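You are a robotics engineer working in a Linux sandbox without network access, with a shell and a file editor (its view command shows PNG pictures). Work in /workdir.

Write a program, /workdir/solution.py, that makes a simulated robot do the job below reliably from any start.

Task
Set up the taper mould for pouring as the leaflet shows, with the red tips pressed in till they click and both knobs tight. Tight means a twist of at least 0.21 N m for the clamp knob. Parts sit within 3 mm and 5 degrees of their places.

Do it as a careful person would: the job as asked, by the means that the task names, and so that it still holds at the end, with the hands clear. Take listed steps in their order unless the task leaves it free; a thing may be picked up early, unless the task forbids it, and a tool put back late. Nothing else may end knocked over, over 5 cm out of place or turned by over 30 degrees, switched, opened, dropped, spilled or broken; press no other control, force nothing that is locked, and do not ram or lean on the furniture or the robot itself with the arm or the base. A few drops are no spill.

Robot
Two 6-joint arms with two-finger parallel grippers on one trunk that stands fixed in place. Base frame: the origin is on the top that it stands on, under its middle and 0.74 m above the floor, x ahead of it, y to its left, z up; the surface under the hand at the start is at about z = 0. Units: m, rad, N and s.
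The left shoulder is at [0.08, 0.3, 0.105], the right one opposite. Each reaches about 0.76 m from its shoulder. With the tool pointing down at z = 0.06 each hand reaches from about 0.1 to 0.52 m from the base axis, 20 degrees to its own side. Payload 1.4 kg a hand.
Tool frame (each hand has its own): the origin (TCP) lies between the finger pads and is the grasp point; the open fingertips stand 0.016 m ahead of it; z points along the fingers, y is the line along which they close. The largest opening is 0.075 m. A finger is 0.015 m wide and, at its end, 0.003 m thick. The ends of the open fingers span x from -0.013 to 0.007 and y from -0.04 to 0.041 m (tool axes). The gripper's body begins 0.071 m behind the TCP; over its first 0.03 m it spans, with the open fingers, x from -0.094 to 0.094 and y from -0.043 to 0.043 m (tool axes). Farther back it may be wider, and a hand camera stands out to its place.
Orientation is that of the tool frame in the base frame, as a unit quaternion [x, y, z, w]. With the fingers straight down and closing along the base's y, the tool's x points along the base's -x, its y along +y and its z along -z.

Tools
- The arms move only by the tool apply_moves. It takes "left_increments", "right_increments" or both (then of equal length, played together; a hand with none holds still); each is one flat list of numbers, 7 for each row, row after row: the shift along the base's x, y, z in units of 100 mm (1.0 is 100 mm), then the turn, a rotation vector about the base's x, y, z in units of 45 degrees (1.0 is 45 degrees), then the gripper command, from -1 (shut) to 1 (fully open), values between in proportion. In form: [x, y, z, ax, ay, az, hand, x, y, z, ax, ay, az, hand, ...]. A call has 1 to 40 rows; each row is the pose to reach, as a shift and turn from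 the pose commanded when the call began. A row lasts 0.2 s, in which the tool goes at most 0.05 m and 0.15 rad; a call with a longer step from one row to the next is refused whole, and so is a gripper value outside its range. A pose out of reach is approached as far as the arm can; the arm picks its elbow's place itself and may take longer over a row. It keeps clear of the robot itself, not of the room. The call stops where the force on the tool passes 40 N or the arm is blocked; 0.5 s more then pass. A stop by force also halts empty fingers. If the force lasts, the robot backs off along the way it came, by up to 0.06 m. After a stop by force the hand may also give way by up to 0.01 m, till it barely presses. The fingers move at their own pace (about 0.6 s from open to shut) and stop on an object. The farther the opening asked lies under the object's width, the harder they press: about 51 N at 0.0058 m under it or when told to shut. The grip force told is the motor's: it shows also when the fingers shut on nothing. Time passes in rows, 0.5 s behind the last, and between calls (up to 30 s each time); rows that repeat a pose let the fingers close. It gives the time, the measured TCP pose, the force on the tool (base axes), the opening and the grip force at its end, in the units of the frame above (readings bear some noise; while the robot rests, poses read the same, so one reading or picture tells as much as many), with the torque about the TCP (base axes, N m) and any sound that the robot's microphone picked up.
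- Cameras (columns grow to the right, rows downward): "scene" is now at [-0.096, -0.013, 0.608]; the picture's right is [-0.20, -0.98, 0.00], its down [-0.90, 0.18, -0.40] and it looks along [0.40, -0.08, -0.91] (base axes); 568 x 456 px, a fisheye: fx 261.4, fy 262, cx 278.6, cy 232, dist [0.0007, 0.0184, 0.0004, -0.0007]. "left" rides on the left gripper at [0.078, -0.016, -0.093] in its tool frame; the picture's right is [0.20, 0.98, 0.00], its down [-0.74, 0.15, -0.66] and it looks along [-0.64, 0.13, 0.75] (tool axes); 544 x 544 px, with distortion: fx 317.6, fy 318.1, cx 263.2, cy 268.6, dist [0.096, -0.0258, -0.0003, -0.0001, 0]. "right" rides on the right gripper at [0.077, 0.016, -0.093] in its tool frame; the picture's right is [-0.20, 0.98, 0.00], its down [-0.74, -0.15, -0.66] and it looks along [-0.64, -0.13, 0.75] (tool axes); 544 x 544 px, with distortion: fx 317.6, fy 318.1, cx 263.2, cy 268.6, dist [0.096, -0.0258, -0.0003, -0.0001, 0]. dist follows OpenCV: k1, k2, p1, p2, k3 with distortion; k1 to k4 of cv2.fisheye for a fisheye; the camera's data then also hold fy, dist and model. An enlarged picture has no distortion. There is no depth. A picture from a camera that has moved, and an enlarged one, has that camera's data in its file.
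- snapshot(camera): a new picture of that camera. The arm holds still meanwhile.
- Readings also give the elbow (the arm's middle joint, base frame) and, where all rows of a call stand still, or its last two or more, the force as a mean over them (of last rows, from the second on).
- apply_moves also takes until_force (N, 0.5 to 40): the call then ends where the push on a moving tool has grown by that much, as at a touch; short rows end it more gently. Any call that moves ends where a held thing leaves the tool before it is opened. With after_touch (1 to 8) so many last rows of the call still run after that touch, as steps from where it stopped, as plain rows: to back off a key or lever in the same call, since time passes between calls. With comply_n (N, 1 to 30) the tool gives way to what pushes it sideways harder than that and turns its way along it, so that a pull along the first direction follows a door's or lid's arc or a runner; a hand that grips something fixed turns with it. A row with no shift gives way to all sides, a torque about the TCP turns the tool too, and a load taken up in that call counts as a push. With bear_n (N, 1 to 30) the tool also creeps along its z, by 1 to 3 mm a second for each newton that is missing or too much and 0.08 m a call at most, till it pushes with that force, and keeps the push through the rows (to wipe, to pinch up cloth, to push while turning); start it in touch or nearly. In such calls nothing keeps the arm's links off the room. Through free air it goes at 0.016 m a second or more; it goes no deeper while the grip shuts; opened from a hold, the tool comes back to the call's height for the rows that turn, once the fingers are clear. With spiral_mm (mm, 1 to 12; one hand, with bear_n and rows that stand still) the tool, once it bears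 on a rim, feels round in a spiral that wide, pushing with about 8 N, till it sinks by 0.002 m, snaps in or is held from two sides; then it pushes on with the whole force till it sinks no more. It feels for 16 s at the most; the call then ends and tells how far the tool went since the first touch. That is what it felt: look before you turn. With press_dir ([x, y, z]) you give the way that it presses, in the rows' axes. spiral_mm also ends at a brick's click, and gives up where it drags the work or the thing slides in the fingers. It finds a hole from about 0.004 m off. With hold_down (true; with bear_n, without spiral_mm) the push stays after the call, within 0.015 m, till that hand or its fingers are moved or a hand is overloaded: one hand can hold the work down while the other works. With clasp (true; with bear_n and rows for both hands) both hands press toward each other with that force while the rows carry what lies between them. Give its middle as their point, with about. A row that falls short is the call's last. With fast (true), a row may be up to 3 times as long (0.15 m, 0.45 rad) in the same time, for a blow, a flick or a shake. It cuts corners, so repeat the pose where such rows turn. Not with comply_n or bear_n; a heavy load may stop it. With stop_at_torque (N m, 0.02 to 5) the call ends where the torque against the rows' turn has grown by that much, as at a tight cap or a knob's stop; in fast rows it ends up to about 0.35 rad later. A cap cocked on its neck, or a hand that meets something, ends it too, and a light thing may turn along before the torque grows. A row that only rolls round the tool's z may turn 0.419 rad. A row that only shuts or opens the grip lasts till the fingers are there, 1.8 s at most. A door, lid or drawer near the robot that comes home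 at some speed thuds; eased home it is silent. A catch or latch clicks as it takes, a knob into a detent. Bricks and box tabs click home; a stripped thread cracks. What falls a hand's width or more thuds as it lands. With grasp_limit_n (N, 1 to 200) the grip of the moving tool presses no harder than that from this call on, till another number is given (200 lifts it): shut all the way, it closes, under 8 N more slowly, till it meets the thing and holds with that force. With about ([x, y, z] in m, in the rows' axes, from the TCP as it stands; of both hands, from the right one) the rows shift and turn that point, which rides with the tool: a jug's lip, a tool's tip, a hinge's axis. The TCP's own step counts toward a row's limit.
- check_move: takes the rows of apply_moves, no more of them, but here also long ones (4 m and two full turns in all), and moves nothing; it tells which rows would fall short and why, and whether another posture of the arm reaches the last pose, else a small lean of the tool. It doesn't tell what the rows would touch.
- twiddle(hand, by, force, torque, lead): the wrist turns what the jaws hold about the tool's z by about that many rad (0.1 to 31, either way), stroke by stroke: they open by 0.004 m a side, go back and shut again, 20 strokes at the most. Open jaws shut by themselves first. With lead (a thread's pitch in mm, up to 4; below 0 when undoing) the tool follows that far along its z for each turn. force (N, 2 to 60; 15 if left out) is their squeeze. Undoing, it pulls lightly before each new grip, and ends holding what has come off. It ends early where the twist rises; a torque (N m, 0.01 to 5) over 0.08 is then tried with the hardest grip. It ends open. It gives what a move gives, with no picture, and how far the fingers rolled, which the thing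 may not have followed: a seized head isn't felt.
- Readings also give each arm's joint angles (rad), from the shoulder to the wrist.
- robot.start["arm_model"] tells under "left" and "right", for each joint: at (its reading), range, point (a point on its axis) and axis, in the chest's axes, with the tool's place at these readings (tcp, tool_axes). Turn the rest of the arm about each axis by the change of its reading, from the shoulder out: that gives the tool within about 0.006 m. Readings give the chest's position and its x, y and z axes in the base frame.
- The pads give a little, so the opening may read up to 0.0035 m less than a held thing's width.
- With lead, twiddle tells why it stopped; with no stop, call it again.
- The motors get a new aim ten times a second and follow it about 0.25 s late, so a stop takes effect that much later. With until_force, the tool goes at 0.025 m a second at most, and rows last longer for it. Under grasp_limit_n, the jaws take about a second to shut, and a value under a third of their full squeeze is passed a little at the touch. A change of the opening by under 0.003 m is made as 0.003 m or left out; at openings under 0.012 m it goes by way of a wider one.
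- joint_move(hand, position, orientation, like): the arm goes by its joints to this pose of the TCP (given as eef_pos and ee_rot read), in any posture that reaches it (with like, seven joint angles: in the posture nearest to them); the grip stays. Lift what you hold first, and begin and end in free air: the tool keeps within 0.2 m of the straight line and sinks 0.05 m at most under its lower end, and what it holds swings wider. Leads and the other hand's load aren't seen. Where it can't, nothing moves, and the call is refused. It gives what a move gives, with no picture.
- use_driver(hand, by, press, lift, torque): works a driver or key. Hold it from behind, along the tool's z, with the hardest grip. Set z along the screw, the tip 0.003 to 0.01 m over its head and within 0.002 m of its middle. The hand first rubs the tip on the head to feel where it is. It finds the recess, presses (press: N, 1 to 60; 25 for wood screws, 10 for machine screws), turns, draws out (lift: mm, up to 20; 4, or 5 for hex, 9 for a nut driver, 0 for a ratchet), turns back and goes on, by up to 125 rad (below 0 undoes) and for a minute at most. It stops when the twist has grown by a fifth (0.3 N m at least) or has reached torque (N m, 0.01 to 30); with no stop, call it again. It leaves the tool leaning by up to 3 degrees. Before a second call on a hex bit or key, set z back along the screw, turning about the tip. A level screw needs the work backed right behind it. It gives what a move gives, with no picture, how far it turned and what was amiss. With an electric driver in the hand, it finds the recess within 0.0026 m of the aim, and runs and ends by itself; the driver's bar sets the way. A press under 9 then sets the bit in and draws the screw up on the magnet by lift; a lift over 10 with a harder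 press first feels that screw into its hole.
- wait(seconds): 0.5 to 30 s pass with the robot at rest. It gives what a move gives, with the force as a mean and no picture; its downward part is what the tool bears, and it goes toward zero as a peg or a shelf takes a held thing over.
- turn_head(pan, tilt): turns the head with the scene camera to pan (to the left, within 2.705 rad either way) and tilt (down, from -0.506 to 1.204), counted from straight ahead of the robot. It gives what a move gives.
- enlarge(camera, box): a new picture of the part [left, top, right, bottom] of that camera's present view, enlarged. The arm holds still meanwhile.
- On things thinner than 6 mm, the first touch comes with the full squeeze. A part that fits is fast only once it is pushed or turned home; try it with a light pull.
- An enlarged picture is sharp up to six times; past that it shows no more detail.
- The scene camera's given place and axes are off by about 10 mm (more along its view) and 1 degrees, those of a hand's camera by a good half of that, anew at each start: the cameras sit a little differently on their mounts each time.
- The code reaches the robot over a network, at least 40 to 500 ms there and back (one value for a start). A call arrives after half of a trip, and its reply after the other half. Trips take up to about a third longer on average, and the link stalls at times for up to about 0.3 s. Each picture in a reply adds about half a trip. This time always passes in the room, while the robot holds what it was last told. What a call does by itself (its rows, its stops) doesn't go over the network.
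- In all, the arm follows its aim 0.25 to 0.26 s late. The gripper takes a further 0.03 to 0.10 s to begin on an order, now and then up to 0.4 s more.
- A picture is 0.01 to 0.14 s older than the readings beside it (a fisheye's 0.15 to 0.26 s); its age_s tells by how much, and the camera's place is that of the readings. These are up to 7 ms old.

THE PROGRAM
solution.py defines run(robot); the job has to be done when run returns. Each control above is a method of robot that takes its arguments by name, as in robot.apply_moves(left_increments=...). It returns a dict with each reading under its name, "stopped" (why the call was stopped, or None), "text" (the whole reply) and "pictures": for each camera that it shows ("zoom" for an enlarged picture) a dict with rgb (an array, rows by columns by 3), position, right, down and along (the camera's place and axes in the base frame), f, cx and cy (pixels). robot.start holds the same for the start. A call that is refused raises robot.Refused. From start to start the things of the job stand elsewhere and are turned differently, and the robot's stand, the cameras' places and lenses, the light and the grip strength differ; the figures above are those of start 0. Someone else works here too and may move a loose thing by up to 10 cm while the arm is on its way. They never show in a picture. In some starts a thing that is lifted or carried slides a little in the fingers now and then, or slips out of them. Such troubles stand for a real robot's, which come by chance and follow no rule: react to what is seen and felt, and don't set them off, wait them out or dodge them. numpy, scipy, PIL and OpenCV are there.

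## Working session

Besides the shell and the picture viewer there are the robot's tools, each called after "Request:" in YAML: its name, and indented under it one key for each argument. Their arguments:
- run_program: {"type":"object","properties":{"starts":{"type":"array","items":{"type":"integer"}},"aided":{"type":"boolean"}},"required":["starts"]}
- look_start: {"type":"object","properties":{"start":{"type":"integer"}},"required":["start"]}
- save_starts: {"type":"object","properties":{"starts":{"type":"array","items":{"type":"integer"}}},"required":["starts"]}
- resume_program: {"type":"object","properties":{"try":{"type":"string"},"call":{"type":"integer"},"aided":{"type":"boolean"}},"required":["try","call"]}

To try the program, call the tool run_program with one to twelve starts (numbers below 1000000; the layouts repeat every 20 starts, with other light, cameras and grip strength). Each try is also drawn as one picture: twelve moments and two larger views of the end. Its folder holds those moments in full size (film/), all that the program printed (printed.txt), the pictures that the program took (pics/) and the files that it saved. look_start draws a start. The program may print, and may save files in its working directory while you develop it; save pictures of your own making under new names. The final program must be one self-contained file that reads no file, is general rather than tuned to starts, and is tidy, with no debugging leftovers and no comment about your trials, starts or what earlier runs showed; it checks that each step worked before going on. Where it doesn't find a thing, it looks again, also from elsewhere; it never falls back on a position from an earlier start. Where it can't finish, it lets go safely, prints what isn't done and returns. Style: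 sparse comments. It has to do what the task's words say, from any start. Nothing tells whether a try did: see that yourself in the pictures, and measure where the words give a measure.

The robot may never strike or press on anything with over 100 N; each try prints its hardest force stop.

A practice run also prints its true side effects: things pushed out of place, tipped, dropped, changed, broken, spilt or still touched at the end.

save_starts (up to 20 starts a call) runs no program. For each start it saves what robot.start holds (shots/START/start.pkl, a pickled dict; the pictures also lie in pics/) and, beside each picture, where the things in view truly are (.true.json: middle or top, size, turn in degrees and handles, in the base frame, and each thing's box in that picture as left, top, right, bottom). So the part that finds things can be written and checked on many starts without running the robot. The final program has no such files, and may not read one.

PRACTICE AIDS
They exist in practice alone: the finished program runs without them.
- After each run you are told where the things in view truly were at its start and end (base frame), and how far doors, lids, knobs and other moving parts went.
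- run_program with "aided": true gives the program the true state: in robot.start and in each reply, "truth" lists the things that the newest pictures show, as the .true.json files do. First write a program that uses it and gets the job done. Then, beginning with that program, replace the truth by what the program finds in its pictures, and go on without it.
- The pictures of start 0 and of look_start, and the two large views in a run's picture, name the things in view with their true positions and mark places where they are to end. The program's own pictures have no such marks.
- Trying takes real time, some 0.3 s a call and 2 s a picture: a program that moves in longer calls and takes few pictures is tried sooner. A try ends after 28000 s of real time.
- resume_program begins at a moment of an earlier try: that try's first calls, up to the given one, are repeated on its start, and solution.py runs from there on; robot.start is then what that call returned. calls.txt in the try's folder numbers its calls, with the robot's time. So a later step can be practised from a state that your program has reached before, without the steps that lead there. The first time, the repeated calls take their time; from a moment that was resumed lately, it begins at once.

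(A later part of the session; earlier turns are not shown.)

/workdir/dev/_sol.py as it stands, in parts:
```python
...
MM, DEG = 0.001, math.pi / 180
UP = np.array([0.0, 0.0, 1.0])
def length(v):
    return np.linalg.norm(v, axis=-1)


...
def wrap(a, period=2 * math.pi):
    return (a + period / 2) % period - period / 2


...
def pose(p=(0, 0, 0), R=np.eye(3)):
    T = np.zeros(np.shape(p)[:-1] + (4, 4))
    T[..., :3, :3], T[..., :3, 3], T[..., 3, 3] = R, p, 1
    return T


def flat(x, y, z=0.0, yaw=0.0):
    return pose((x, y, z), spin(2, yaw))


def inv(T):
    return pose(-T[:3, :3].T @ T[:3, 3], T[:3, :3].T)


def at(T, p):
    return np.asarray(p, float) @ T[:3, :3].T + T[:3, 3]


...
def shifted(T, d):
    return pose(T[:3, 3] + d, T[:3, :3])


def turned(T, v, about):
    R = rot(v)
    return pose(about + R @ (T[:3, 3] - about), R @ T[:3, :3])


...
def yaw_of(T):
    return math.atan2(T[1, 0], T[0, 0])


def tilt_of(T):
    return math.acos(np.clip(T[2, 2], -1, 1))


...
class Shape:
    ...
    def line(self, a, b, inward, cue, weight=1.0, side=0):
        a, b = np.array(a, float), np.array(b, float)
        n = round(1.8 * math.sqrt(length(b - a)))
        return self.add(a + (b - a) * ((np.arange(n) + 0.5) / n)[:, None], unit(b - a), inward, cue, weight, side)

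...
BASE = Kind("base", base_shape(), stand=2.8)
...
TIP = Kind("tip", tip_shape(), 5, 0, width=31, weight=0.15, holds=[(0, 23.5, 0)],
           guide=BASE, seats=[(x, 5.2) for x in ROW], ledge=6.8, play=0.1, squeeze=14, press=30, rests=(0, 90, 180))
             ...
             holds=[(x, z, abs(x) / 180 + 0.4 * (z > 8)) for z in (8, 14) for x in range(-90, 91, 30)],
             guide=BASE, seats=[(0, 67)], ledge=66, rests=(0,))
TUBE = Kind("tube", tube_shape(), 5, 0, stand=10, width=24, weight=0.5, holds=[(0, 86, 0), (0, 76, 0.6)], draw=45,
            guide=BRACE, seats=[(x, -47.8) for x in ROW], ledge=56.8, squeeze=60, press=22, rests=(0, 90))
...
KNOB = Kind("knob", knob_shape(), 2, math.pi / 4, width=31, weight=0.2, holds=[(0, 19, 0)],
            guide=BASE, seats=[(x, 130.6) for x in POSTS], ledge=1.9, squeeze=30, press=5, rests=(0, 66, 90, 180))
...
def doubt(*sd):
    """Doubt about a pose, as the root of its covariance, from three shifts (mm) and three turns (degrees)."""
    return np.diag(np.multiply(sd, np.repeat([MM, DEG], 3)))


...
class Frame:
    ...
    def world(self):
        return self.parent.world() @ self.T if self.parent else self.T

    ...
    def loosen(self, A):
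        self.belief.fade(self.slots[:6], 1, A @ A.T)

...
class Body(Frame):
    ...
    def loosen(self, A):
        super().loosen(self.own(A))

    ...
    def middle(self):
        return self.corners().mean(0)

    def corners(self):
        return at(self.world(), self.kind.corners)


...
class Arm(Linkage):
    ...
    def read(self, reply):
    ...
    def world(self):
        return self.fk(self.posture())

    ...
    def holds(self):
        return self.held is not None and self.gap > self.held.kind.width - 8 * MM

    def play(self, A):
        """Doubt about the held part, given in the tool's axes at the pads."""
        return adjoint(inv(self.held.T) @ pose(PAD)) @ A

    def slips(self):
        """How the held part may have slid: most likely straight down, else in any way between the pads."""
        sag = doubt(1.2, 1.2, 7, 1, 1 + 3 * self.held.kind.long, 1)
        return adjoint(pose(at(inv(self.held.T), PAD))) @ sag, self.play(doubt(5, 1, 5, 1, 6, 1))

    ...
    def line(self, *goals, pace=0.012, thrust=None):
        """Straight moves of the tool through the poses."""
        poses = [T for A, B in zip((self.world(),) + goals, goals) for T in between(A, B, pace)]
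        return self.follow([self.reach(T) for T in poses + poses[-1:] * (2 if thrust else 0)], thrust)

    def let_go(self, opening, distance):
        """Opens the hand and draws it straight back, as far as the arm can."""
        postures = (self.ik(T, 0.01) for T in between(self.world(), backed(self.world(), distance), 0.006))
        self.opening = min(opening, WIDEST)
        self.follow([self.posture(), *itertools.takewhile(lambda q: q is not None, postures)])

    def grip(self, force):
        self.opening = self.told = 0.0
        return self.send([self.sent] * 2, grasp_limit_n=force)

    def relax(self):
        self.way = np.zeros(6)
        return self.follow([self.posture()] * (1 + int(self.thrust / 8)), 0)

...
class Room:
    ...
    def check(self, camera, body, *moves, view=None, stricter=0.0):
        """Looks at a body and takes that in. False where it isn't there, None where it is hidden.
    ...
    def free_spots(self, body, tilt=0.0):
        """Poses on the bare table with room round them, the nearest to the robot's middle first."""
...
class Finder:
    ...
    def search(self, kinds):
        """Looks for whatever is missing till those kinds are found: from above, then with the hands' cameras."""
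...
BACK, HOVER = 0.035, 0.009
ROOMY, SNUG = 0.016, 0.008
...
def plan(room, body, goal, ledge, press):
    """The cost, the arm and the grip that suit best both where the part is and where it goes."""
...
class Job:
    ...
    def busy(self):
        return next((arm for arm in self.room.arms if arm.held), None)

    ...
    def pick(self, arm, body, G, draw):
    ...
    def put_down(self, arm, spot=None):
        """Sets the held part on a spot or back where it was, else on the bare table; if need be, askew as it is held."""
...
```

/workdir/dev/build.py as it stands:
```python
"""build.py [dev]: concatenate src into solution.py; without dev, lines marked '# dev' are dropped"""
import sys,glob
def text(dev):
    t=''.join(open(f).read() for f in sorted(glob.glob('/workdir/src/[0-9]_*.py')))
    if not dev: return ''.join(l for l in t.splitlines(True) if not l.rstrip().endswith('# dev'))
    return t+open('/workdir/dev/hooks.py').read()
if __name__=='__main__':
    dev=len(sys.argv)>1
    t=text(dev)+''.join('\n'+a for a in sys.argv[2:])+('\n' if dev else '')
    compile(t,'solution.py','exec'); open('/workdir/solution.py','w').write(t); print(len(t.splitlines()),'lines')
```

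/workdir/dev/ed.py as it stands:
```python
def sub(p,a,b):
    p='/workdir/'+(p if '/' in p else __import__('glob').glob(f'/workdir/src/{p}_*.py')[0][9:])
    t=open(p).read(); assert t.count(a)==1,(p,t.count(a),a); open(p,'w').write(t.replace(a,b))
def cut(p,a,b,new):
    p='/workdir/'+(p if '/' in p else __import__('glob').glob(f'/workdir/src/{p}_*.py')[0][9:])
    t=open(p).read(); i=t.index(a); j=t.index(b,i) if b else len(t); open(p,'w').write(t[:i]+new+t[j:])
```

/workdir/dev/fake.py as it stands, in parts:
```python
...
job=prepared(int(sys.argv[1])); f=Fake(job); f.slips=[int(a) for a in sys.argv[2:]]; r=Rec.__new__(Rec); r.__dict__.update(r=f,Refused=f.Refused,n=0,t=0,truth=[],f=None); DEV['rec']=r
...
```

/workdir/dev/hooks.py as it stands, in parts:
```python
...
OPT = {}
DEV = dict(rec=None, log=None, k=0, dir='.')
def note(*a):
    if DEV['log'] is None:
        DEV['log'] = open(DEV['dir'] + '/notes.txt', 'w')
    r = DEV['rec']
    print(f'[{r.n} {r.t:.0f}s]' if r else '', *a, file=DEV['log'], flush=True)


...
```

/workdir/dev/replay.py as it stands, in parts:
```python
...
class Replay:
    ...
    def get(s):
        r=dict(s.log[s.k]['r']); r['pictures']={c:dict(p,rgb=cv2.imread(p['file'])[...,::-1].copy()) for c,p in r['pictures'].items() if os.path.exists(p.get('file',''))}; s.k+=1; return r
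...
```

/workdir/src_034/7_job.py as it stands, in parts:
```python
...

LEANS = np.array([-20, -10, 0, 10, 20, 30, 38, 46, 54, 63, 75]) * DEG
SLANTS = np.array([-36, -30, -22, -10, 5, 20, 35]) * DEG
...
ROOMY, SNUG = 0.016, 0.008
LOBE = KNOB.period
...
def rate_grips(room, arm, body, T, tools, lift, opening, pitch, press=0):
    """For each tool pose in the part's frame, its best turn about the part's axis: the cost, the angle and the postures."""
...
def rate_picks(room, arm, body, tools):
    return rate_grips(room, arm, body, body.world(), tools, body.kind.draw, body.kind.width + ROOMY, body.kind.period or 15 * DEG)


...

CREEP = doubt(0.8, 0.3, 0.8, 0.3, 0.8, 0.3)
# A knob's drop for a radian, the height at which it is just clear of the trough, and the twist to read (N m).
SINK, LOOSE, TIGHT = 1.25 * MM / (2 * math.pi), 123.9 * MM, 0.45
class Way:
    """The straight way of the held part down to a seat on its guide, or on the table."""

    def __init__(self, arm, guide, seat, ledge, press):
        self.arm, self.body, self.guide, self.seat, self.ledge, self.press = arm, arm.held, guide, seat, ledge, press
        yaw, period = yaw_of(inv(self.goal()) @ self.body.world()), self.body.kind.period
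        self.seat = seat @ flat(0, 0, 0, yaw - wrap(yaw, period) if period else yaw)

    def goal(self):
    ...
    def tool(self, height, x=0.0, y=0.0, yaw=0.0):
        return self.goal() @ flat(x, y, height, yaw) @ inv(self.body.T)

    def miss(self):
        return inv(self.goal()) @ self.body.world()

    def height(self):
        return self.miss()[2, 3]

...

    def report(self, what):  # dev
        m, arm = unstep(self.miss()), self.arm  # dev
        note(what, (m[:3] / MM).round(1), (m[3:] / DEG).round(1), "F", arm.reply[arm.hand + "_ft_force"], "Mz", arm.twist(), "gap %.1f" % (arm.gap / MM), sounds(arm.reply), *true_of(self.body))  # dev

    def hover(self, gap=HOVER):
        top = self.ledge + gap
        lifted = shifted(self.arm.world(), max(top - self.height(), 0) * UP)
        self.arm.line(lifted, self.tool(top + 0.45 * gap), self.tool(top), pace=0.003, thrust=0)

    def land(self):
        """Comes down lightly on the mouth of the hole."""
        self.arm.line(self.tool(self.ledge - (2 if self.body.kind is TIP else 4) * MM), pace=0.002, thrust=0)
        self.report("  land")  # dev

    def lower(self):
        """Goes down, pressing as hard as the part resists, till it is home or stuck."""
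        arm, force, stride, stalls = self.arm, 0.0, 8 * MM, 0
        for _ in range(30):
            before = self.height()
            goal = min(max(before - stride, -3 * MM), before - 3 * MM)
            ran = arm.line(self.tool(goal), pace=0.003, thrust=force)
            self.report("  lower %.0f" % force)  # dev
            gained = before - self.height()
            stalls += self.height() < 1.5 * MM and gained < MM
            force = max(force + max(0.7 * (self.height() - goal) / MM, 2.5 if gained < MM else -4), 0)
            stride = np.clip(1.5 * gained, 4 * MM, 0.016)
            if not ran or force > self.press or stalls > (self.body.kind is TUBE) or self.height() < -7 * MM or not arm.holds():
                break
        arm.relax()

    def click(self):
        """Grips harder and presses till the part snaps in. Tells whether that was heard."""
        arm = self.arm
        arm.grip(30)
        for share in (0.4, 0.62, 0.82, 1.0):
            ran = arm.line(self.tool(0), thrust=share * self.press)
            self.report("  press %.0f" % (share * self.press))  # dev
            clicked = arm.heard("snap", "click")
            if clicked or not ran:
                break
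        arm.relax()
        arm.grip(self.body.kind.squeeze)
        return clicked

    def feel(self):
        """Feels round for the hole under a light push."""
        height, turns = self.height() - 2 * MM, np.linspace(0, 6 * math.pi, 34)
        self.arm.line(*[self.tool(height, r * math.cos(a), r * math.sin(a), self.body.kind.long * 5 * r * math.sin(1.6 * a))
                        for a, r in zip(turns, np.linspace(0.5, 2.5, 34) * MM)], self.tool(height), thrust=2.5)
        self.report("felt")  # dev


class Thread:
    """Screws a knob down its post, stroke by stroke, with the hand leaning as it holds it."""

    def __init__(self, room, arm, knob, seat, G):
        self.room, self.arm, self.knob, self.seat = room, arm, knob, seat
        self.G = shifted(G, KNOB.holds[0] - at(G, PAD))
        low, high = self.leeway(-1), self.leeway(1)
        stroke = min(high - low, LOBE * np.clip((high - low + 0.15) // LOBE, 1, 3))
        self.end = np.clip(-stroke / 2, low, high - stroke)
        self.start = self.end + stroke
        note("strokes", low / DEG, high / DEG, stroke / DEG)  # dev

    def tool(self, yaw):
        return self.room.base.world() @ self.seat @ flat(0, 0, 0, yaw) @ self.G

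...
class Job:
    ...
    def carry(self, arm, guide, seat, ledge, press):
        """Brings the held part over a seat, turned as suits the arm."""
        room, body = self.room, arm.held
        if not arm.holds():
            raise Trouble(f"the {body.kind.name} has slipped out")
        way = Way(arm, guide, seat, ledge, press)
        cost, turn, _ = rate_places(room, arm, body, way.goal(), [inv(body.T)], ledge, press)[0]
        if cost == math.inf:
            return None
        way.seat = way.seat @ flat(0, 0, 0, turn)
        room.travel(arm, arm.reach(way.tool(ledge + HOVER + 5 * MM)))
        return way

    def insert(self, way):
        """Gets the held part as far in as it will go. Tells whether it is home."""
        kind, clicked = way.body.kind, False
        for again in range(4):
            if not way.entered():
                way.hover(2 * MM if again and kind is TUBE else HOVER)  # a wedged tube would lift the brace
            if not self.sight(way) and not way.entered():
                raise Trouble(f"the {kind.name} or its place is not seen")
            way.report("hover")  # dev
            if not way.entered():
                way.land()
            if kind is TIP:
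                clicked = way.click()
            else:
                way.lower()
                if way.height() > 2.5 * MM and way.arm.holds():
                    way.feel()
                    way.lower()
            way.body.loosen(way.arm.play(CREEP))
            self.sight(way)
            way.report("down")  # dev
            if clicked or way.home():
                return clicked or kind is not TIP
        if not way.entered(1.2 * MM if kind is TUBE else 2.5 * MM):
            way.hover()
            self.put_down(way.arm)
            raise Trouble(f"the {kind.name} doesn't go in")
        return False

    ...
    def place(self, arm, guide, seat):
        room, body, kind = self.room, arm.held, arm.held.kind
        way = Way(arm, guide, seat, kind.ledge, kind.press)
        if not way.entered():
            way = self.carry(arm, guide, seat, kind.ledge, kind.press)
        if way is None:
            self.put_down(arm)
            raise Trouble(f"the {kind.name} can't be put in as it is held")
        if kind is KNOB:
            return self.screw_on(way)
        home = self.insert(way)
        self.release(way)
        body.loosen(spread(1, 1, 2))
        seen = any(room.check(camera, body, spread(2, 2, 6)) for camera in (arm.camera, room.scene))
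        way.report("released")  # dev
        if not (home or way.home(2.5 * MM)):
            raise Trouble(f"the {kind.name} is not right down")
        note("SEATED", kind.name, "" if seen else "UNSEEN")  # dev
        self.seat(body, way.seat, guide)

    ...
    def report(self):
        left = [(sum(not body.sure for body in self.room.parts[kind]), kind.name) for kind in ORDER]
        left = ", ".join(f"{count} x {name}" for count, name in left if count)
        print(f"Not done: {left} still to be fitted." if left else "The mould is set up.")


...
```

```bash
cd /workdir && grep -n "TROUBLE" runs/034_start76/notes.txt; n=$(grep -n "not right down" runs/034_start76/notes.txt | head -1 | cut -d: -f1); sed -n "$((n-75)),$((n+70))p" runs/034_start76/notes.txt | cut -c1-210
```

```text
1233:[957 1824s] !!!! TROUBLE the pin is not right down
[907 1745s]   see#501 scene bridge n=149 shown=0.64 share=0.69 chi=11 [ 0.2 -0.1  0.1] [-0.  0.  0.]
[907 1745s]   see#502 scene pin n=46 shown=0.60 share=0.85 chi=1 [-0.4 -1.1 -0.1] [-0.2  0.1  0. ]
[907 1745s] down [-10.1   2.8 132.3] [0.9 2.3 0.8] F [-0.6, 0.0, -0.5] Mz -0.05 gap 12.6  true [0.349, 0.035, 0.222] [0.145, 0.3] 2
[909 1749s]   see#503 right base n=127 shown=0.22 share=0.91 chi=3 [-0.3 -0.6  0.1] [-0. -0.  0.]
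[909 1749s]   see#504 right pin n=42 shown=0.55 share=0.92 chi=1 [-0.  0.  0.] [ 0.  0. -0.]
[910 1749s]   see#505 right pin n=42 shown=0.55 share=0.94 chi=1 [ 0. -0. -0.] [ 0.  0. -0.]
[911 1749s]   see#506 scene base n=788 shown=0.92 share=0.75 chi=0 [ 0. -0.  0.] [ 0.  0. -0.]
[911 1749s]   see#507 scene bridge n=149 shown=0.64 share=0.71 chi=7 [ 0.2 -0.   0. ] [-0.  0.  0.]
[911 1749s]   see#508 scene pin n=46 shown=0.60 share=1.00 chi=2 [0.1 0.4 0.1] [-0. -0. -0.]
[911 1749s] hover [ -2.4   3.3 140.7] [0.9 0.5 0.6] F [0.8, 1.8, 1.1] Mz 0.03 gap 12.6  true [0.344, 0.034, 0.231] [0.154, 0.308] 1
[912 1753s]   land [ -3.    2.8 133.3] [0.6 1.  0.7] F [2.0, 0.9, 2.5] Mz -0.03 gap 12.6  true [0.344, 0.034, 0.223] [0.146, 0.301] 1
[913 1754s]   lower 0 [ -3.9   1.4 133.3] [-0.   1.7  0.6] F [3.9, 1.2, 4.6] Mz 0.04 gap 12.6  true [0.344, 0.034, 0.223] [0.146, 0.301] 2
[914 1756s]   lower 6 [ -3.9   2.3 131.7] [0.5 1.1 0.6] F [-1.6, -1.5, 3.8] Mz -0.05 gap 12.6  true [0.345, 0.035, 0.223] [0.146, 0.301] 1
[916 1765s] felt [ -4.2   2.3 132.7] [0.6 1.2 0.4] F [-1.7, -0.7, 1.0] Mz -0.04 gap 12.6  true [0.345, 0.034, 0.223] [0.146, 0.301] 1
[917 1767s]   lower 0 [ -5.4   0.2 133. ] [-0.1  1.9  0.5] F [1.3, 1.1, 3.6] Mz -0.01 gap 12.6  true [0.345, 0.035, 0.223] [0.146, 0.301] 2
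[918 1768s]   lower 6 [ -5.8   2.4 131.6] [0.7 1.5 0.4] F [-0.2, -1.8, 4.3] Mz -0.02 gap 12.9  true [0.346, 0.035, 0.223] [0.146, 0.301] 2
[920 1770s]   see#509 right base n=132 shown=0.23 share=0.90 chi=2 [-0.4 -0.1  0.4] [ 0.  0. -0.]
[920 1770s]   see#510 right pin n=44 shown=0.58 share=0.88 chi=1 [0.1 0.5 0. ] [ 0.2 -0.  -0. ]
[921 1770s]   see#511 right pin n=45 shown=0.59 share=0.91 chi=1 [ 0.2  0.4 -0. ] [ 0.1 -0.1 -0. ]
[922 1770s]   see#512 scene base n=784 shown=0.92 share=0.74 chi=0 [-0.  0.  0.] [-0.  0. -0.]
[922 1770s]   see#513 scene bridge n=148 shown=0.64 share=0.68 chi=10 [ 0.2 -0.1  0.1] [-0.  0.  0.]
[922 1770s]   see#514 scene pin n=46 shown=0.60 share=0.91 chi=1 [0.  0.2 0.1] [-0.2  0.1 -0. ]
[922 1770s] down [ -7.1   2.3 133.2] [0.7 1.9 0.9] F [-3.0, -1.7, -2.0] Mz 0.01 gap 12.9  true [0.346, 0.035, 0.223] [0.146, 0.301] 2
[924 1774s]   see#515 right base n=120 shown=0.21 share=0.92 chi=2 [ 0.1 -0.6 -0.2] [-0.1 -0.1 -0. ]
[924 1774s]   see#516 right pin n=44 shown=0.58 share=0.86 chi=1 [ 0. -0. -0.] [ 0. -0. -0.]
[925 1774s]   see#517 right pin n=45 shown=0.59 share=0.92 chi=1 [ 0.1  0.  -0. ] [ 0. -0.  0.]
[926 1774s]   see#518 scene base n=787 shown=0.92 share=0.74 chi=0 [ 0. -0.  0.] [ 0.  0. -0.]
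[926 1774s]   see#519 scene bridge n=149 shown=0.64 share=0.72 chi=7 [ 0.2 -0.  -0. ] [-0.  0.  0.]
[926 1774s]   see#520 scene pin n=46 shown=0.60 share=0.98 chi=3 [-0.1 -0.6 -0.1] [-0.  0.  0.]
[926 1774s] hover [ -1.1   3.4 143.2] [0.8 0.4 0.7] F [2.2, 2.1, 2.1] Mz -0.03 gap 12.9  true [0.343, 0.034, 0.234] [0.156, 0.311] 1
[927 1777s]   land [ -2.5   1.5 131.6] [0.4 0.7 0.5] F [0.5, 0.4, 0.0] Mz 0.02 gap 12.9  true [0.343, 0.035, 0.222] [0.145, 0.299] 1
[928 1779s]   lower 0 [ -1.3   0.7 125. ] [0.2 0.6 0.8] F [1.8, 1.4, 2.2] Mz -0.01 gap 12.9  true [0.342, 0.036, 0.215] [0.138, 0.292] 0
[929 1781s]   lower 1 [ -0.6   2.9 110. ] [ 0.9 -0.1  0.5] F [1.8, 1.8, 2.2] Mz -0.01 gap 12.9  true [0.343, 0.035, 0.2] [0.123, 0.277] 1
[930 1783s]   lower 0 [-1.2  2.5 93.5] [0.7 0.3 0.5] F [1.6, 1.6, 2.3] Mz 0.07 gap 12.9  true [0.343, 0.035, 0.183] [0.106, 0.261] 1
[931 1785s]   lower 0 [-1.5  3.1 76.5] [0.8 0.2 0.5] F [1.6, 1.0, 1.8] Mz -0.01 gap 12.9  true [0.343, 0.035, 0.167] [0.09, 0.244] 1
[932 1787s]   lower 0 [-1.3  1.8 58.8] [0.7 0.3 0.7] F [1.9, 0.2, 1.2] Mz -0.03 gap 12.9  true [0.343, 0.035, 0.149] [0.072, 0.226] 0
[933 1790s]   lower 0 [-0.7  2.2 41.3] [0.6 0.4 0.6] F [1.9, 1.0, 1.2] Mz 0.07 gap 12.9  true [0.342, 0.035, 0.132] [0.055, 0.209] 0
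[934 1792s]   lower 0 [-1.6  1.9 27.2] [0.7 0.6 0.9] F [0.9, 0.2, 1.0] Mz 0.01 gap 12.9  true [0.343, 0.035, 0.117] [0.04, 0.194] 1
[935 1794s]   lower 1 [-0.3  3.7 10.2] [0.9 0.4 0.9] F [1.3, 1.8, 0.7] Mz 0.02 gap 12.9  true [0.342, 0.034, 0.101] [0.024, 0.178] 1
[936 1797s]   lower 1 [-2.9  0.7  1.8] [0.2 0.9 0.8] F [1.8, 0.4, 2.1] Mz -0.05 gap 12.9  true [0.344, 0.036, 0.092] [0.015, 0.17] 1
[937 1798s]   lower 4 [-2.5  1.5  0.8] [0.4 0.9 0.6] F [-0.3, 0.3, 6.7] Mz -0.03 gap 12.9  true [0.344, 0.036, 0.092] [0.015, 0.169] 1
[939 1799s]   see#521 right base n=321 shown=0.54 share=0.65 chi=6 [-0.1  1.2 -0.6] [-0.   0.1 -0.1]
[939 1799s]   see#522 right bridge n=86 shown=0.41 share=0.86 chi=2 [-0.   0.1 -0.1] [ 0.  -0.1  0. ]
[939 1799s]   see#523 right pin n=19 shown=0.25 share=0.74 chi=1 [-0.   0.1 -0.1] [ 0. -0.  0.]
[940 1799s]   see#524 right bridge n=86 shown=0.41 share=0.85 chi=2 [-0.   0.1 -0. ] [ 0.  -0.1  0.1]
[940 1799s]   see#525 right pin n=18 shown=0.24 share=0.78 chi=1 [ 0.1  0.3 -0. ] [ 0.1 -0.1  0. ]
[941 1799s]   see#526 scene base n=653 shown=0.76 share=0.78 chi=2 [ 0.1 -0.  -0.1] [ 0.  0. -0.]
[941 1799s]   see#527 scene bridge n=104 shown=0.45 share=0.85 chi=8 [-0.1  0.  -0.2] [-0. -0. -0.]
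[941 1799s] down [-2.8  2.1  2.9] [0.5 1.2 1.4] F [-3.2, -1.2, -1.2] Mz -0.07 gap 12.9  true [0.344, 0.035, 0.093] [0.015, 0.17] 1
[942 1799s]   see#528 right base n=322 shown=0.54 share=0.64 chi=1 [-0.1  0.1 -0.1] [-0.  0. -0.]
[942 1799s]   see#529 right base n=321 shown=0.54 share=0.66 chi=1 [-0.2  0.3 -0.1] [-0.   0.  -0.2]
[942 1799s]   see#530 right bridge n=86 shown=0.41 share=0.85 chi=1 [-0.   0.  -0.1] [ 0.  -0.1  0. ]
[942 1799s]   see#531 right pin n=18 shown=0.24 share=0.78 chi=1 [ 0.   0.2 -0. ] [ 0.1 -0.1  0. ]
[943 1799s]   see#532 right bridge n=86 shown=0.41 share=0.86 chi=1 [-0.  -0.  -0.1] [ 0. -0.  0.]
[943 1799s]   see#533 right pin n=16 shown=0.21 share=0.75 chi=1 [ 0.1  0.1 -0. ] [ 0. -0.  0.]
[944 1799s]   see#534 scene base n=653 shown=0.76 share=0.79 chi=2 [ 0.1 -0.  -0.1] [ 0.  0. -0.]
[944 1799s]   see#535 scene bridge n=104 shown=0.45 share=0.82 chi=9 [-0.1 -0.  -0.2] [-0. -0. -0.]
[944 1799s] hover [-2.6  2.4  2.9] [0.6 1.1 1.4] F [-3.2, -1.2, -1.2] Mz -0.07 gap 12.9  true [0.344, 0.035, 0.093] [0.016, 0.17] 1
[945 1804s]   lower 0 [-1.7  0.7  2.5] [0.3 0.7 0.9] F [0.3, -0.5, 5.5] Mz 0.03 gap 12.9  true [0.344, 0.036, 0.092] [0.015, 0.169] 1
[946 1805s]   lower 4 [-0.9  1.1  1.2] [0.5 0.5 0.7] F [-1.3, -1.5, 6.4] Mz 0.04 gap 12.9  true [0.344, 0.036, 0.092] [0.015, 0.169] 1
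[947 1807s]   lower 6 [-0.2  1.   0.8] [0.3 0.3 0.5] F [-1.7, -1.0, 7.6] Mz 0.01 gap 12.9  true [0.343, 0.037, 0.092] [0.015, 0.169] 1
[949 1816s] felt [0.  1.1 1.7] [0.6 0.2 0.8] F [-2.3, -0.6, 1.1] Mz -0.03 gap 12.9  true [0.344, 0.036, 0.092] [0.015, 0.169] 0
[950 1818s]   lower 0 [-0.8 -0.3  2.2] [0.1 0.6 0.8] F [0.0, 0.3, 2.0] Mz -0.04 gap 12.9  true [0.344, 0.036, 0.092] [0.015, 0.169] 1
[951 1819s]   lower 4 [-0.7  0.5  1.5] [0.3 0.5 0.8] F [-0.9, 0.8, 3.8] Mz 0.01 gap 12.9  true [0.344, 0.036, 0.092] [0.015, 0.169] 1
[953 1820s]   see#536 right base n=331 shown=0.53 share=0.60 chi=2 [-0.7 -0.6 -0.2] [-0.1  0.   0.1]
[953 1820s]   see#537 right base n=332 shown=0.54 share=0.62 chi=1 [-1.  -0.5 -0.3] [-0.1  0.  -0.1]
[953 1820s]   see#538 right bridge n=86 shown=0.40 share=0.81 chi=2 [ 0.1  0.2 -0. ] [-0. -0.  0.]
[953 1820s]   see#539 right pin n=19 shown=0.25 share=0.89 chi=3 [0.4 0.7 0.2] [ 0.1  0.  -0. ]
[954 1820s]   see#540 right bridge n=88 shown=0.41 share=0.84 chi=1 [ 0.   0.1 -0.1] [-0. -0.  0.]
[954 1820s]   see#541 right pin n=19 shown=0.25 share=0.84 chi=2 [ 0.1  0.3 -0.1] [ 0.1 -0.   0. ]
[955 1820s]   see#542 scene base n=637 shown=0.74 share=0.81 chi=2 [ 0.1 -0.  -0.1] [ 0.  0. -0.]
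[955 1820s]   see#543 scene bridge n=104 shown=0.45 share=0.82 chi=10 [-0.   0.  -0.2] [-0. -0. -0.]
[955 1820s] down [-1.6  1.5  3. ] [0.3 0.8 0.9] F [-1.9, -0.9, -0.6] Mz 0.03 gap 12.9  true [0.344, 0.036, 0.093] [0.015, 0.17] 1
[957 1824s]   see#544 right pin n=28 shown=0.36 share=0.96 chi=4 [ 0.2 -0.2 -2. ] [-1.6  0.3 -0. ]
[957 1824s] released [-1.5  1.2  1.2] [-1.3  1.1  0.9] F [-0.2, 0.7, -2.1] Mz -0.08 gap 21.8  true [0.343, 0.036, 0.089] [0.012, 0.166] 0
[957 1824s] !!!! TROUBLE the pin is not right down
[957 1824s] travel right tries 0 cost 16 rows 14 hit 0.0
[959 1829s]   see#545 scene base n=860 shown=1.00 share=0.75 chi=1 [-0.  0. -0.] [-0.1  0.  -0. ]
[961 1829s]   see#546 scene pin block n=122 shown=1.00 share=1.00 chi=15 [ 0.3  0.3 -0.3] [-0.1 -0.  -0.1]
[962 1829s] ==== PLAN pin right cost 8.6 lean 54 0.0
[962 1829s] travel right tries 0 cost 12 rows 12 hit 0.0
[964 1835s]   see#547 right bridge n=123 shown=0.45 share=0.71 chi=4 [0.5 0.7 0.4] [-0.1  0.1  0.2]
[964 1835s]   see#548 right pin n=27 shown=0.35 share=0.96 chi=3 [ 0.  -1.5 -0.2] [-0.2  0.2  0. ]
[964 1835s]     pin [355.   26.5  90.1] yaw -174.6 tilt 2.0 sd [1.3 2.  0.3] true [343.  36.  89.] 6.0 0
[966 1838s]   see#549 right pin n=19 shown=0.25 share=0.53 chi=4 [ 0.2 -1.  -1. ] [-0.1 -0.1  0. ]
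[966 1838s] at grip [ 2.07 -0.71  2.02]
[968 1841s]   see#550 right pin n=19 shown=0.25 share=0.47 chi=7 [ 0.3 -0.8 -1.6] [-0.1 -0.1  0. ]
[968 1841s] at grip [ 1.47 -0.44 -0.57]
[969 1843s] shut 12.9 38.4
[971 1844s]   see#551 right pin n=19 shown=0.25 share=0.95 chi=1 [ 0.  -0.3 -0.8] [ 0. -0. -0.]
[971 1844s] in hand [-0.73 -0.11 -0.91] [-0.16  0.2  -0.14] gap 12.9 true [0.343, 0.036, 0.091] [0.013, 0.168] 1
[972 1844s]   see#552 right base n=302 shown=0.45 share=0.72 chi=6 [-1.1 -0.1 -0.1] [-0.   0.2  0. ]
[972 1844s]   see#553 right bridge n=94 shown=0.41 share=0.68 chi=1 [ 0.   0.  -0.1] [ 0.  0. -0.]
[972 1844s]   see#554 right pin n=19 shown=0.25 share=0.95 chi=4 [ 0.3  0.4 -0.1] [ 0.3 -0.  -0. ]
[973 1844s]   see#555 right bridge n=94 shown=0.41 share=0.74 chi=1 [ 0.   0.  -0.1] [ 0.  0. -0.]
[973 1844s]   see#556 right pin n=20 shown=0.26 share=0.95 chi=4 [ 0.3  0.3 -0.1] [ 0.3 -0.  -0. ]
[974 1844s]   see#557 scene base n=626 shown=0.73 share=0.78 chi=1 [ 0.  -0.1 -0. ] [ 0.  0. -0.]
[974 1844s]   see#558 scene bridge n=90 shown=0.39 share=0.86 chi=6 [ 0.1  0.  -0.1] [-0. -0. -0.]
[974 1844s] hover [-1.3  0.1  1.7] [-1.   1.2  0. ] F [-1.6, -2.1, -1.2] Mz 0.05 gap 12.9  true [0.343, 0.036, 0.091] [0.014, 0.168] 1
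[975 1847s]   lower 0 [1.5 1.8 1.2] [-0.1  0.  -0.1] F [-3.7, -4.0, -0.5] Mz 0.03 gap 12.9  true [0.342, 0.036, 0.09] [0.013, 0.167] 2
[977 1848s]   see#559 right base n=317 shown=0.46 share=0.67 chi=5 [-0.8 -0.7 -0.1] [0.  0.  0.1]
[977 1848s]   see#560 right bridge n=86 shown=0.38 share=0.68 chi=2 [ 0.2  0.2 -0.1] [-0.  0.  0.]
[977 1848s]   see#561 right pin n=20 shown=0.26 share=0.95 chi=2 [ 0.2 -0.1 -0.2] [0.1 0.  0. ]
[978 1848s]   see#562 right bridge n=85 shown=0.38 share=0.72 chi=2 [ 0.   0.1 -0. ] [ 0.  0. -0.]
[978 1848s]   see#563 right pin n=20 shown=0.26 share=0.95 chi=1 [0.1 0.  0. ] [0.1 0.  0. ]
[979 1848s]   see#564 scene base n=638 shown=0.75 share=0.78 chi=1 [-0.1  0.   0.1] [-0. -0. -0.]
[979 1848s]   see#565 scene bridge n=91 shown=0.39 share=0.75 chi=9 [ 0.2 -0.   0.1] [-0. -0. -0.]
[979 1848s] down [1.9 2.4 1.4] [ 0.1 -0.1  0.1] F [0.4, 0.7, 0.7] Mz 0.01 gap 12.9  true [0.342, 0.036, 0.09] [0.013, 0.168] 1
[981 1852s]   see#566 right pin n=29 shown=0.38 share=0.72 chi=1 [-0.1  0.  -0.9] [-0.6  0.2 -0. ]
[981 1852s] released [1.8 2.4 0.6] [-0.5  0.1  0.1] F [1.3, 3.0, 1.3] Mz -0.06 gap 21.8  true [0.343, 0.037, 0.089] [0.012, 0.167] 0
[981 1852s] SEATED pin 
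[981 1852s] ==== PLAN pin right cost 6.6 lean 54 -0.04
[981 1852s] travel right tries 0 cost 14 rows 14 hit 0.0
[983 1858s]   see#567 right pin block n=110 shown=0.90 share=0.81 chi=3 [-1.   0.2 -0.6] [ 0.1  0.  -0. ]
[983 1858s]   see#568 right pin n=59 shown=0.77 share=0.79 chi=1 [-0.7  0.6 -0.5] [ 0.2  0.  -0. ]
[983 1858s]   see#569 right pin n=51 shown=0.66 share=0.87 chi=1 [-0.1 -0.  -0.1] [ 0.1 -0.2 -0. ]
[983 1858s]   see#570 right pin n=51 shown=0.66 share=0.84 chi=0 [ 0.  0. -0.] [ 0.  -0.1 -0. ]
[983 1858s]     pin [ 348.4 -348.7   85. ] yaw 74.5 tilt 0.8 sd [0.5 0.5 0.1] true [ 343. -341.   85.] -104.0 1
[985 1860s]   see#571 right pin n=54 shown=0.71 share=0.89 chi=1 [ 0.1 -0.2  0. ] [ 0.  -0.1  0. ]
[985 1860s] at grip [2.01 1.43 1.72]
[987 1863s]   see#572 right pin n=54 shown=0.71 share=0.93 chi=2 [-0.1  0.1 -0.3] [ 0.1 -0.  -0. ]
[987 1863s] at grip [0.61 0.21 2.77]
[988 1865s] shut 12.9 40.5
[990 1868s]   see#573 right pin n=44 shown=0.58 share=0.94 chi=1 [-0.1 -0.3  0.1] [ 0.1 -0.1  0. ]
[990 1868s] in hand [2.61 0.17 3.86] [-0.09  0.57 -0.2 ] gap 12.9 true [0.343, -0.341, 0.135] [0.058, 0.213] 2
[990 1868s] travel right tries 0 cost 19 rows 17 hit 0.0
[993 1875s]   see#574 right base n=184 shown=0.32 share=0.87 chi=2 [-0.2  0.7  0.2] [ 0.1 -0.1 -0. ]
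[993 1875s]   see#575 right bridge n=43 shown=0.19 share=0.88 chi=1 [ 0.1 -0.   0. ] [-0.  0.  0.]
[993 1875s]   see#576 right pin n=43 shown=0.57 share=0.86 chi=2 [ 0.1  0.8 -0. ] [ 0.3 -0.   0. ]
[994 1875s]   see#577 right bridge n=43 shown=0.19 share=0.88 chi=1 [ 0.1 -0.   0. ] [-0.  0.  0.]
[994 1875s]   see#578 right pin n=43 shown=0.57 share=0.88 chi=1 [ 0.   0.4 -0. ] [ 0.2 -0.   0. ]
[995 1875s]   see#579 scene base n=786 shown=0.92 share=0.74 chi=0 [ 0. -0.  0.] [ 0.  0. -0.]
[995 1875s]   see#580 scene bridge n=154 shown=0.55 share=0.66 chi=7 [ 0.2 -0.   0. ] [-0.  0.  0.]
[995 1875s]   see#581 scene pin n=46 shown=0.60 share=0.91 chi=0 [-0.  -0.1  0. ] [-0.1  0.1 -0. ]
[995 1875s] hover [ -0.5   4.8 142.2] [1.2 0.1 0.6] F [2.2, 0.5, 2.1] Mz -0.02 gap 12.9  true [0.342, -0.007, 0.232] [0.155, 0.31] 1
[996 1879s]   land [ -1.2   0.7 131.6] [0.4 0.6 0.6] F [3.0, 1.0, 3.3] Mz 0.0 gap 12.9  true [0.343, -0.005, 0.222] [0.145, 0.299] 1
[997 1880s]   lower 0 [ -0.3   0.2 124.4] [0.3 0.5 0.8] F [1.7, 1.7, 2.3] Mz -0.03 gap 12.9  true [0.342, -0.004, 0.215] [0.138, 0.292] 1
[998 1882s]   lower 1 [  0.3   1.2 110.7] [ 0.7 -0.1  0.9] F [1.3, 1.2, 1.3] Mz -0.01 gap 12.9  true [0.342, -0.005, 0.201] [0.124, 0.278] 1
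[999 1886s]   lower 0 [-0.3  1.4 93.9] [0.5 0.4 0.7] F [0.4, 1.9, 1.6] Mz -0.01 gap 12.9  true [0.342, -0.005, 0.184] [0.107, 0.261] 1
[1000 1888s]   lower 0 [-0.4  1.  76. ] [0.5 0.4 0.6] F [2.6, 1.8, 2.9] Mz 0.06 gap 12.9  true [0.343, -0.005, 0.166] [0.089, 0.243] 1
[1001 1890s]   lower 0 [-0.9  1.  57.7] [0.6 0.2 0.7] F [0.5, 0.9, 0.6] Mz 0.0 gap 12.9  true [0.343, -0.005, 0.148] [0.071, 0.225] 1
[1002 1892s]   lower 0 [-0.7  0.8 41.9] [0.8 0.2 1. ] F [1.6, 0.2, 1.4] Mz 0.03 gap 12.9  true [0.343, -0.005, 0.132] [0.055, 0.209] 1
[1003 1894s]   lower 0 [-0.7  1.2 23.8] [0.7 0.1 0.9] F [1.7, 1.0, 0.5] Mz 0.02 gap 12.9  true [0.343, -0.005, 0.114] [0.037, 0.191] 1
[1004 1896s]   lower 0 [-1.   0.5  6.7] [0.5 0.3 0.8] F [1.2, 1.0, 0.3] Mz -0.03 gap 12.9  true [0.343, -0.005, 0.097] [0.02, 0.174] 1
[1005 1898s]   lower 0 [-1.5 -0.7  2.6] [0.2 0.4 0.9] F [0.6, -0.3, 2.6] Mz 0.02 gap 12.9  true [0.344, -0.004, 0.093] [0.016, 0.17] 1
[1006 1900s]   lower 4 [-1.5  0.6  1.2] [0.3 0.4 0.9] F [0.2, 0.6, 6.3] Mz 0.01 gap 12.9  true [0.344, -0.004, 0.093] [0.016, 0.17] 1
```

```bash
cd /workdir/dev && cat > x.py <<'EOF'
from ed import *
sub('2','guide=BASE, seats=[(0, 67)], ledge=66,','guide=BASE, seats=[(0, 67)], ledge=64.5,')
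sub('7','LEANS = np.array([-20, -10,','LEANS = np.array([-36, -28, -20, -10,')
sub('7','''    return rate_grips(room, arm, body, body.world(), tools, body.kind.draw, body.kind.width + ROOMY, body.kind.period or 15 * DEG)
''','''    pitch = LOBE if body.kind is KNOB and (body.seated or not body.failures) else 15 * DEG
    return rate_grips(room, arm, body, body.world(), tools, body.kind.draw, body.kind.width + ROOMY, pitch)
''')
cut('7','CREEP = doubt','# A knob','CREEP, PIVOT = doubt(0.8, 0.3, 0.8, 0.3, 0.8, 0.3), doubt(0.3, 0.1, 0.3, 0.1, 1.5, 0.1)\n')
sub('7','''    def __init__(self, arm, guide, seat, ledge, press):
        self.arm, self.body, self.guide, self.seat, self.ledge, self.press = arm, arm.held, guide, seat, ledge, press
        yaw, period = yaw_of(inv(self.goal()) @ self.body.world()), self.body.kind.period
        self.seat = seat @ flat(0, 0, 0, yaw - wrap(yaw, period) if period else yaw)
''','''    def __init__(self, room, arm, guide, seat, ledge, press):
        self.room, self.arm, self.body, self.kind = room, arm, arm.held, arm.held.kind
        self.guide, self.seat, self.ledge, self.press = guide, seat, ledge, press
        self.end = np.array([0.9 * self.kind.corners[-1, 0] * self.kind.long, 0, 0])
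        yaw = yaw_of(self.miss())
        self.seat = seat @ flat(0, 0, 0, yaw - wrap(yaw, self.kind.period) if self.kind.period else yaw)
''')
cut('7','    def height(self):','    def report(self, what)','''    def slant(self):
        """How far a long part's end is above its middle."""
        return self.miss()[2, :3] @ self.end

    def height(self):
        return self.miss()[2, 3] + max(abs(self.slant()) - 1.2 * MM, 0)

    def entered(self, least=2.5 * MM):
        depth = self.ledge - self.miss()[2, 3] - abs(self.slant())
        return depth > least and length(at(self.miss(), depth * UP)[:2]) < 4 * MM

    def caught(self):
        return abs(self.slant()) > 3 * MM and not self.entered()

    def home(self, slack=2 * MM):
        return self.height() < slack and length(at(self.miss(), self.ledge * UP)[:2]) < (4 if self.kind.long else 6) * MM

''')
sub('7','''        lifted = shifted(self.arm.world(), max(top - self.height(), 0) * UP)
''','''        lifted = shifted(self.arm.world(), max(top - self.miss()[2, 3] + abs(self.slant()), 0) * UP)
''')
sub('7','(2 if self.body.kind is TIP else 4)','(2 if self.kind is TIP else 4)')
cut('7','        arm, force, stride, stalls = self.arm','    def click(self)','''        arm, force, stride, stalls = self.arm, 0.0, (4 if self.kind.long else 8) * MM, 0
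        for _ in range(30):
            before = self.height()
            goal = min(max(before - stride, -3 * MM), before - 3 * MM)
            ran = arm.line(self.tool(goal), pace=0.003, thrust=force)
            if self.kind.long and self.guide and before > self.ledge - 9 * MM and arm.holds():
                self.body.loosen(arm.play(PIVOT))
                self.room.check(arm.camera, self.body, *arm.slips())
            self.report("  lower %.0f" % force)  # dev
            gained = before - self.height()
            stalls += self.height() < 1.5 * MM and gained < MM
            force = max(force + max(0.7 * (self.height() - goal) / MM, 2.5 if gained < MM else -4), 0)
            stride = np.clip(1.5 * gained, 4 * MM, 0.016)
            stuck = not ran or force > self.press or stalls > (self.kind is TUBE) or self.guide and self.caught()
            if stuck or self.height() < -7 * MM or not arm.holds():
                break
        arm.relax()

''')
sub('7','        arm.grip(self.body.kind.squeeze)\n        return clicked','        arm.grip(self.kind.squeeze)\n        return clicked')
sub('7','self.body.kind.long * 5 * r','self.kind.long * 5 * r')
sub('7','''        self.report("felt")  # dev
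''','''        self.report("felt")  # dev

    def sweep(self):
        """Levels a long part that is caught at one end, while it swings that end across its place."""
        pivot, level = at(self.body.world(), -np.sign(self.slant()) * self.end), self.tool(self.miss()[2, 3])
        self.arm.line(turned(self.arm.world(), -DEG * UP, pivot), turned(level, DEG * UP, pivot), level, pace=0.0006, thrust=0)
        self.watch()
        self.report("swept")  # dev

    def watch(self):
        """Sees how far a long part has tipped between the pads."""
        if self.arm.holds():
            self.body.loosen(self.arm.play(PIVOT))
            self.room.check(self.arm.camera, self.body, *self.arm.slips())
''')
sub('7','''            if self.kind.long and self.guide and before > self.ledge - 9 * MM and arm.holds():
                self.body.loosen(arm.play(PIVOT))
                self.room.check(arm.camera, self.body, *arm.slips())
''','''            if self.kind.long and self.guide and before > self.ledge - 9 * MM:
                self.watch()
''')
sub('7','''                    way.feel()
                    way.lower()
            way.body.loosen''','''                    way.sweep() if way.caught() else way.feel()
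                    way.lower()
            way.body.loosen''')
sub('7','way = Way(arm, guide, seat, ledge, press)','way = Way(room, arm, guide, seat, ledge, press)')
sub('7','way = Way(arm, guide, seat, kind.ledge, kind.press)','way = Way(room, arm, guide, seat, kind.ledge, kind.press)')
EOF
python3 x.py && grep -n "way.body.kind\|self.body.kind" ../src/7_job.py; cat t_p.py
```

```text
403:        kind, clicked = way.body.kind, False
433:        way.arm.let_go(way.body.kind.width + SNUG, BACK)
"""t_p.py [layouts]: the planner alone on the frozen layouts"""
from replay import *
S=code(); globals().update({k:v for k,v in S.__dict__.items() if not k.startswith('__')}); DEV['dir']='/workdir/rp'
import time,types
LAY=pickle.load(open('/workdir/dev/layouts.pkl','rb'))
def prepared(k):
    job=Job(types.SimpleNamespace(start=pickle.load(open(f'/workdir/shots/{k}/start.pkl','rb')),Refused=KeyError,check_move=lambda **k:dict(text=""))); room=job.room
    room.park=lambda *a:0; room.walls.solids=LAY[k]['walls']
    for kind,g in room.parts.items():
        for b,(T,known) in zip(g,LAY[k]['parts'][kind.name]):
            if known: b.put(T,spread(1,1),b.parent)
    for a in room.arms: a.q=PARK.copy(); a.causes=a.causes_at(a.q); a.calibrated=True
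    return job
if __name__=='__main__':
  for k in [int(a) for a in sys.argv[1:]] or range(20):
    job=prepared(k); room=job.room; out=[]; t=time.time()
    def put_down(arm,spot): job.b.put(spot,spread(1,1)); out.append(f"RELAY[{job.b.kind.name} {arm.hand[0]} {spot[:2,3]}]")
    def pick(arm,body,G,draw): job.b,job.G=body,G
    def place(arm,guide,seat):
        b=job.b; out.append(f'{arm.hand[0]}{180-tilt_of(job.G)/DEG:.0f}'+(f'@{at(job.G,PAD)[0]/MM:.0f},{at(job.G,PAD)[2]/MM:.0f}' if b.kind.long else '')+(f'({job.c:.0f})' if job.c>6 else ''))
        b.put(seat,spread(1,1),guide); b.seated=True
    def note(*a):
        if a[0]=='==== PLAN': job.c=float(a[3].split()[1]); out.extend([f'<{job.c:.0f}>']*(job.c>DEAR and a[1]=='tip'))
    job.put_down,job.pick,job.place,S.note=put_down,pick,place,note; job.finder.search=lambda k:0
    for kind in ORDER:
        if kind is BRACE: job.make_room()
        out.append(kind.name[:3].upper())
        for _ in range(12):
            if not all(b.seated for b in room.parts[kind]):
                try: job.fit(kind)
                except Trouble as e: out.append('**X**'); break
    print(k,*out,'%.0fs'%(time.time()-t),flush=True)
```

```bash
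cd /workdir/dev && cat > x.py <<'EOF'
from ed import *
sub('7','kind, clicked = way.body.kind, False','kind, clicked = way.kind, False')
sub('7','way.arm.let_go(way.body.kind.width + SNUG, BACK)','way.arm.let_go(way.kind.width + SNUG, BACK)')
EOF
python3 x.py && cat > inject.py <<'EOF'


# ================================================================ practice scenarios
def scenario():
    return int(os.getcwd().rsplit('start', 1)[1]) if 'start' in os.getcwd() else OPT.get('start')


def lay_down(job, kind, tilt):
    room = job.room
    for body in sorted((b for b in room.parts[kind] if not b.seated), key=lambda b: abs(b.middle()[1])):
        spots = room.free_spots(body, tilt)
        for spot in [spots[k] for k in room.rng.permutation(len(spots))[:40]]:
            cost, arm, G = plan(room, body, spot, 0, 0)
            if cost < 14:
                note('#### LAYING', kind.name, arm.hand, cost, spot[:2, 3], yaw_of(spot) / DEG, 'lean %.0f' % (180 - tilt_of(G) / DEG))
                job.part = body
                job.pick(arm, body, G, kind.draw)
                job.put_down(arm, spot)
                return
    note('#### no way to lay', kind.name)


_fit, _insert = Job.fit, Job.insert


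def fit(job, kind):
    for name, left, tilt in OPT.get('lay', {}).get(scenario(), []):
        if name == kind.name and name not in DEV and sum(not b.seated for b in job.room.parts[kind]) <= left and not job.busy():
            DEV[name] = True
            job.finder.search([BASE, kind])
            return lay_down(job, kind, tilt * DEG)
    return _fit(job, kind)


def insert(job, way):
    angle = OPT.get('skew', {}).get(scenario(), {}).get(way.kind.name)
    if not angle or 'skew' + way.kind.name in DEV:
        return _insert(job, way)
    DEV['skew' + way.kind.name], keep = True, way.seat
    note('#### SKEW', way.kind.name, angle)
    way.seat = keep @ turned(pose(), angle * DEG * UP, way.end)
    try:
        return _insert(job, way)
    finally:
        way.seat = keep


Job.fit, Job.insert = fit, insert
EOF
python3 - <<'EOF'
t=open('/workdir/dev/build.py').read()
t=t.replace("return t+open('/workdir/dev/hooks.py').read()","return t+open('/workdir/dev/hooks.py').read()+open('/workdir/dev/inject.py').read()")
open('/workdir/dev/build.py','w').write(t)
EOF
cat replay.py | head -30; time python3 fake.py 13 2>&1 | tail -8
```

```text
"""replay.py RUN: feeds a recorded run's replies to the present code (valid while the calls are the same)"""
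import sys,os,glob,shutil; sys.path.insert(0,'/workdir/dev')
import rec,build,cv2
class End(BaseException): pass
class Replay:
    replay=True
    class Refused(Exception): pass
    def __init__(s,run): s.log=rec.load(run); s.k=0; s.start=s.get()
    def get(s):
        r=dict(s.log[s.k]['r']); r['pictures']={c:dict(p,rgb=cv2.imread(p['file'])[...,::-1].copy()) for c,p in r['pictures'].items() if os.path.exists(p.get('file',''))}; s.k+=1; return r
    def __getattr__(s,name):
        def g(**kw):
            if s.k>=len(s.log) or s.log[s.k]['name']!=name: raise End(f'call {s.k}: {name}')
            return s.get()
        return g
def code():
    import types
    open('/workdir/dev/_sol.py','w').write(build.text(True))
    import _sol; return _sol
if __name__=='__main__':
    S=code(); shutil.rmtree('/workdir/rp',ignore_errors=True); os.makedirs('/workdir/rp'); S.DEV['dir']='/workdir/rp'
    for a in sys.argv[2:]: exec(a,S.__dict__)
    try: S.run(Replay(sys.argv[1]))
    except End as e: print('replay ended at',e)
Not done: 1 x knob still to be fitted.
771 calls 1197.8000000000034 s cpu 51.136281967163086
real	0m52.065s
user	0m59.611s
sys	0m1.057s
```

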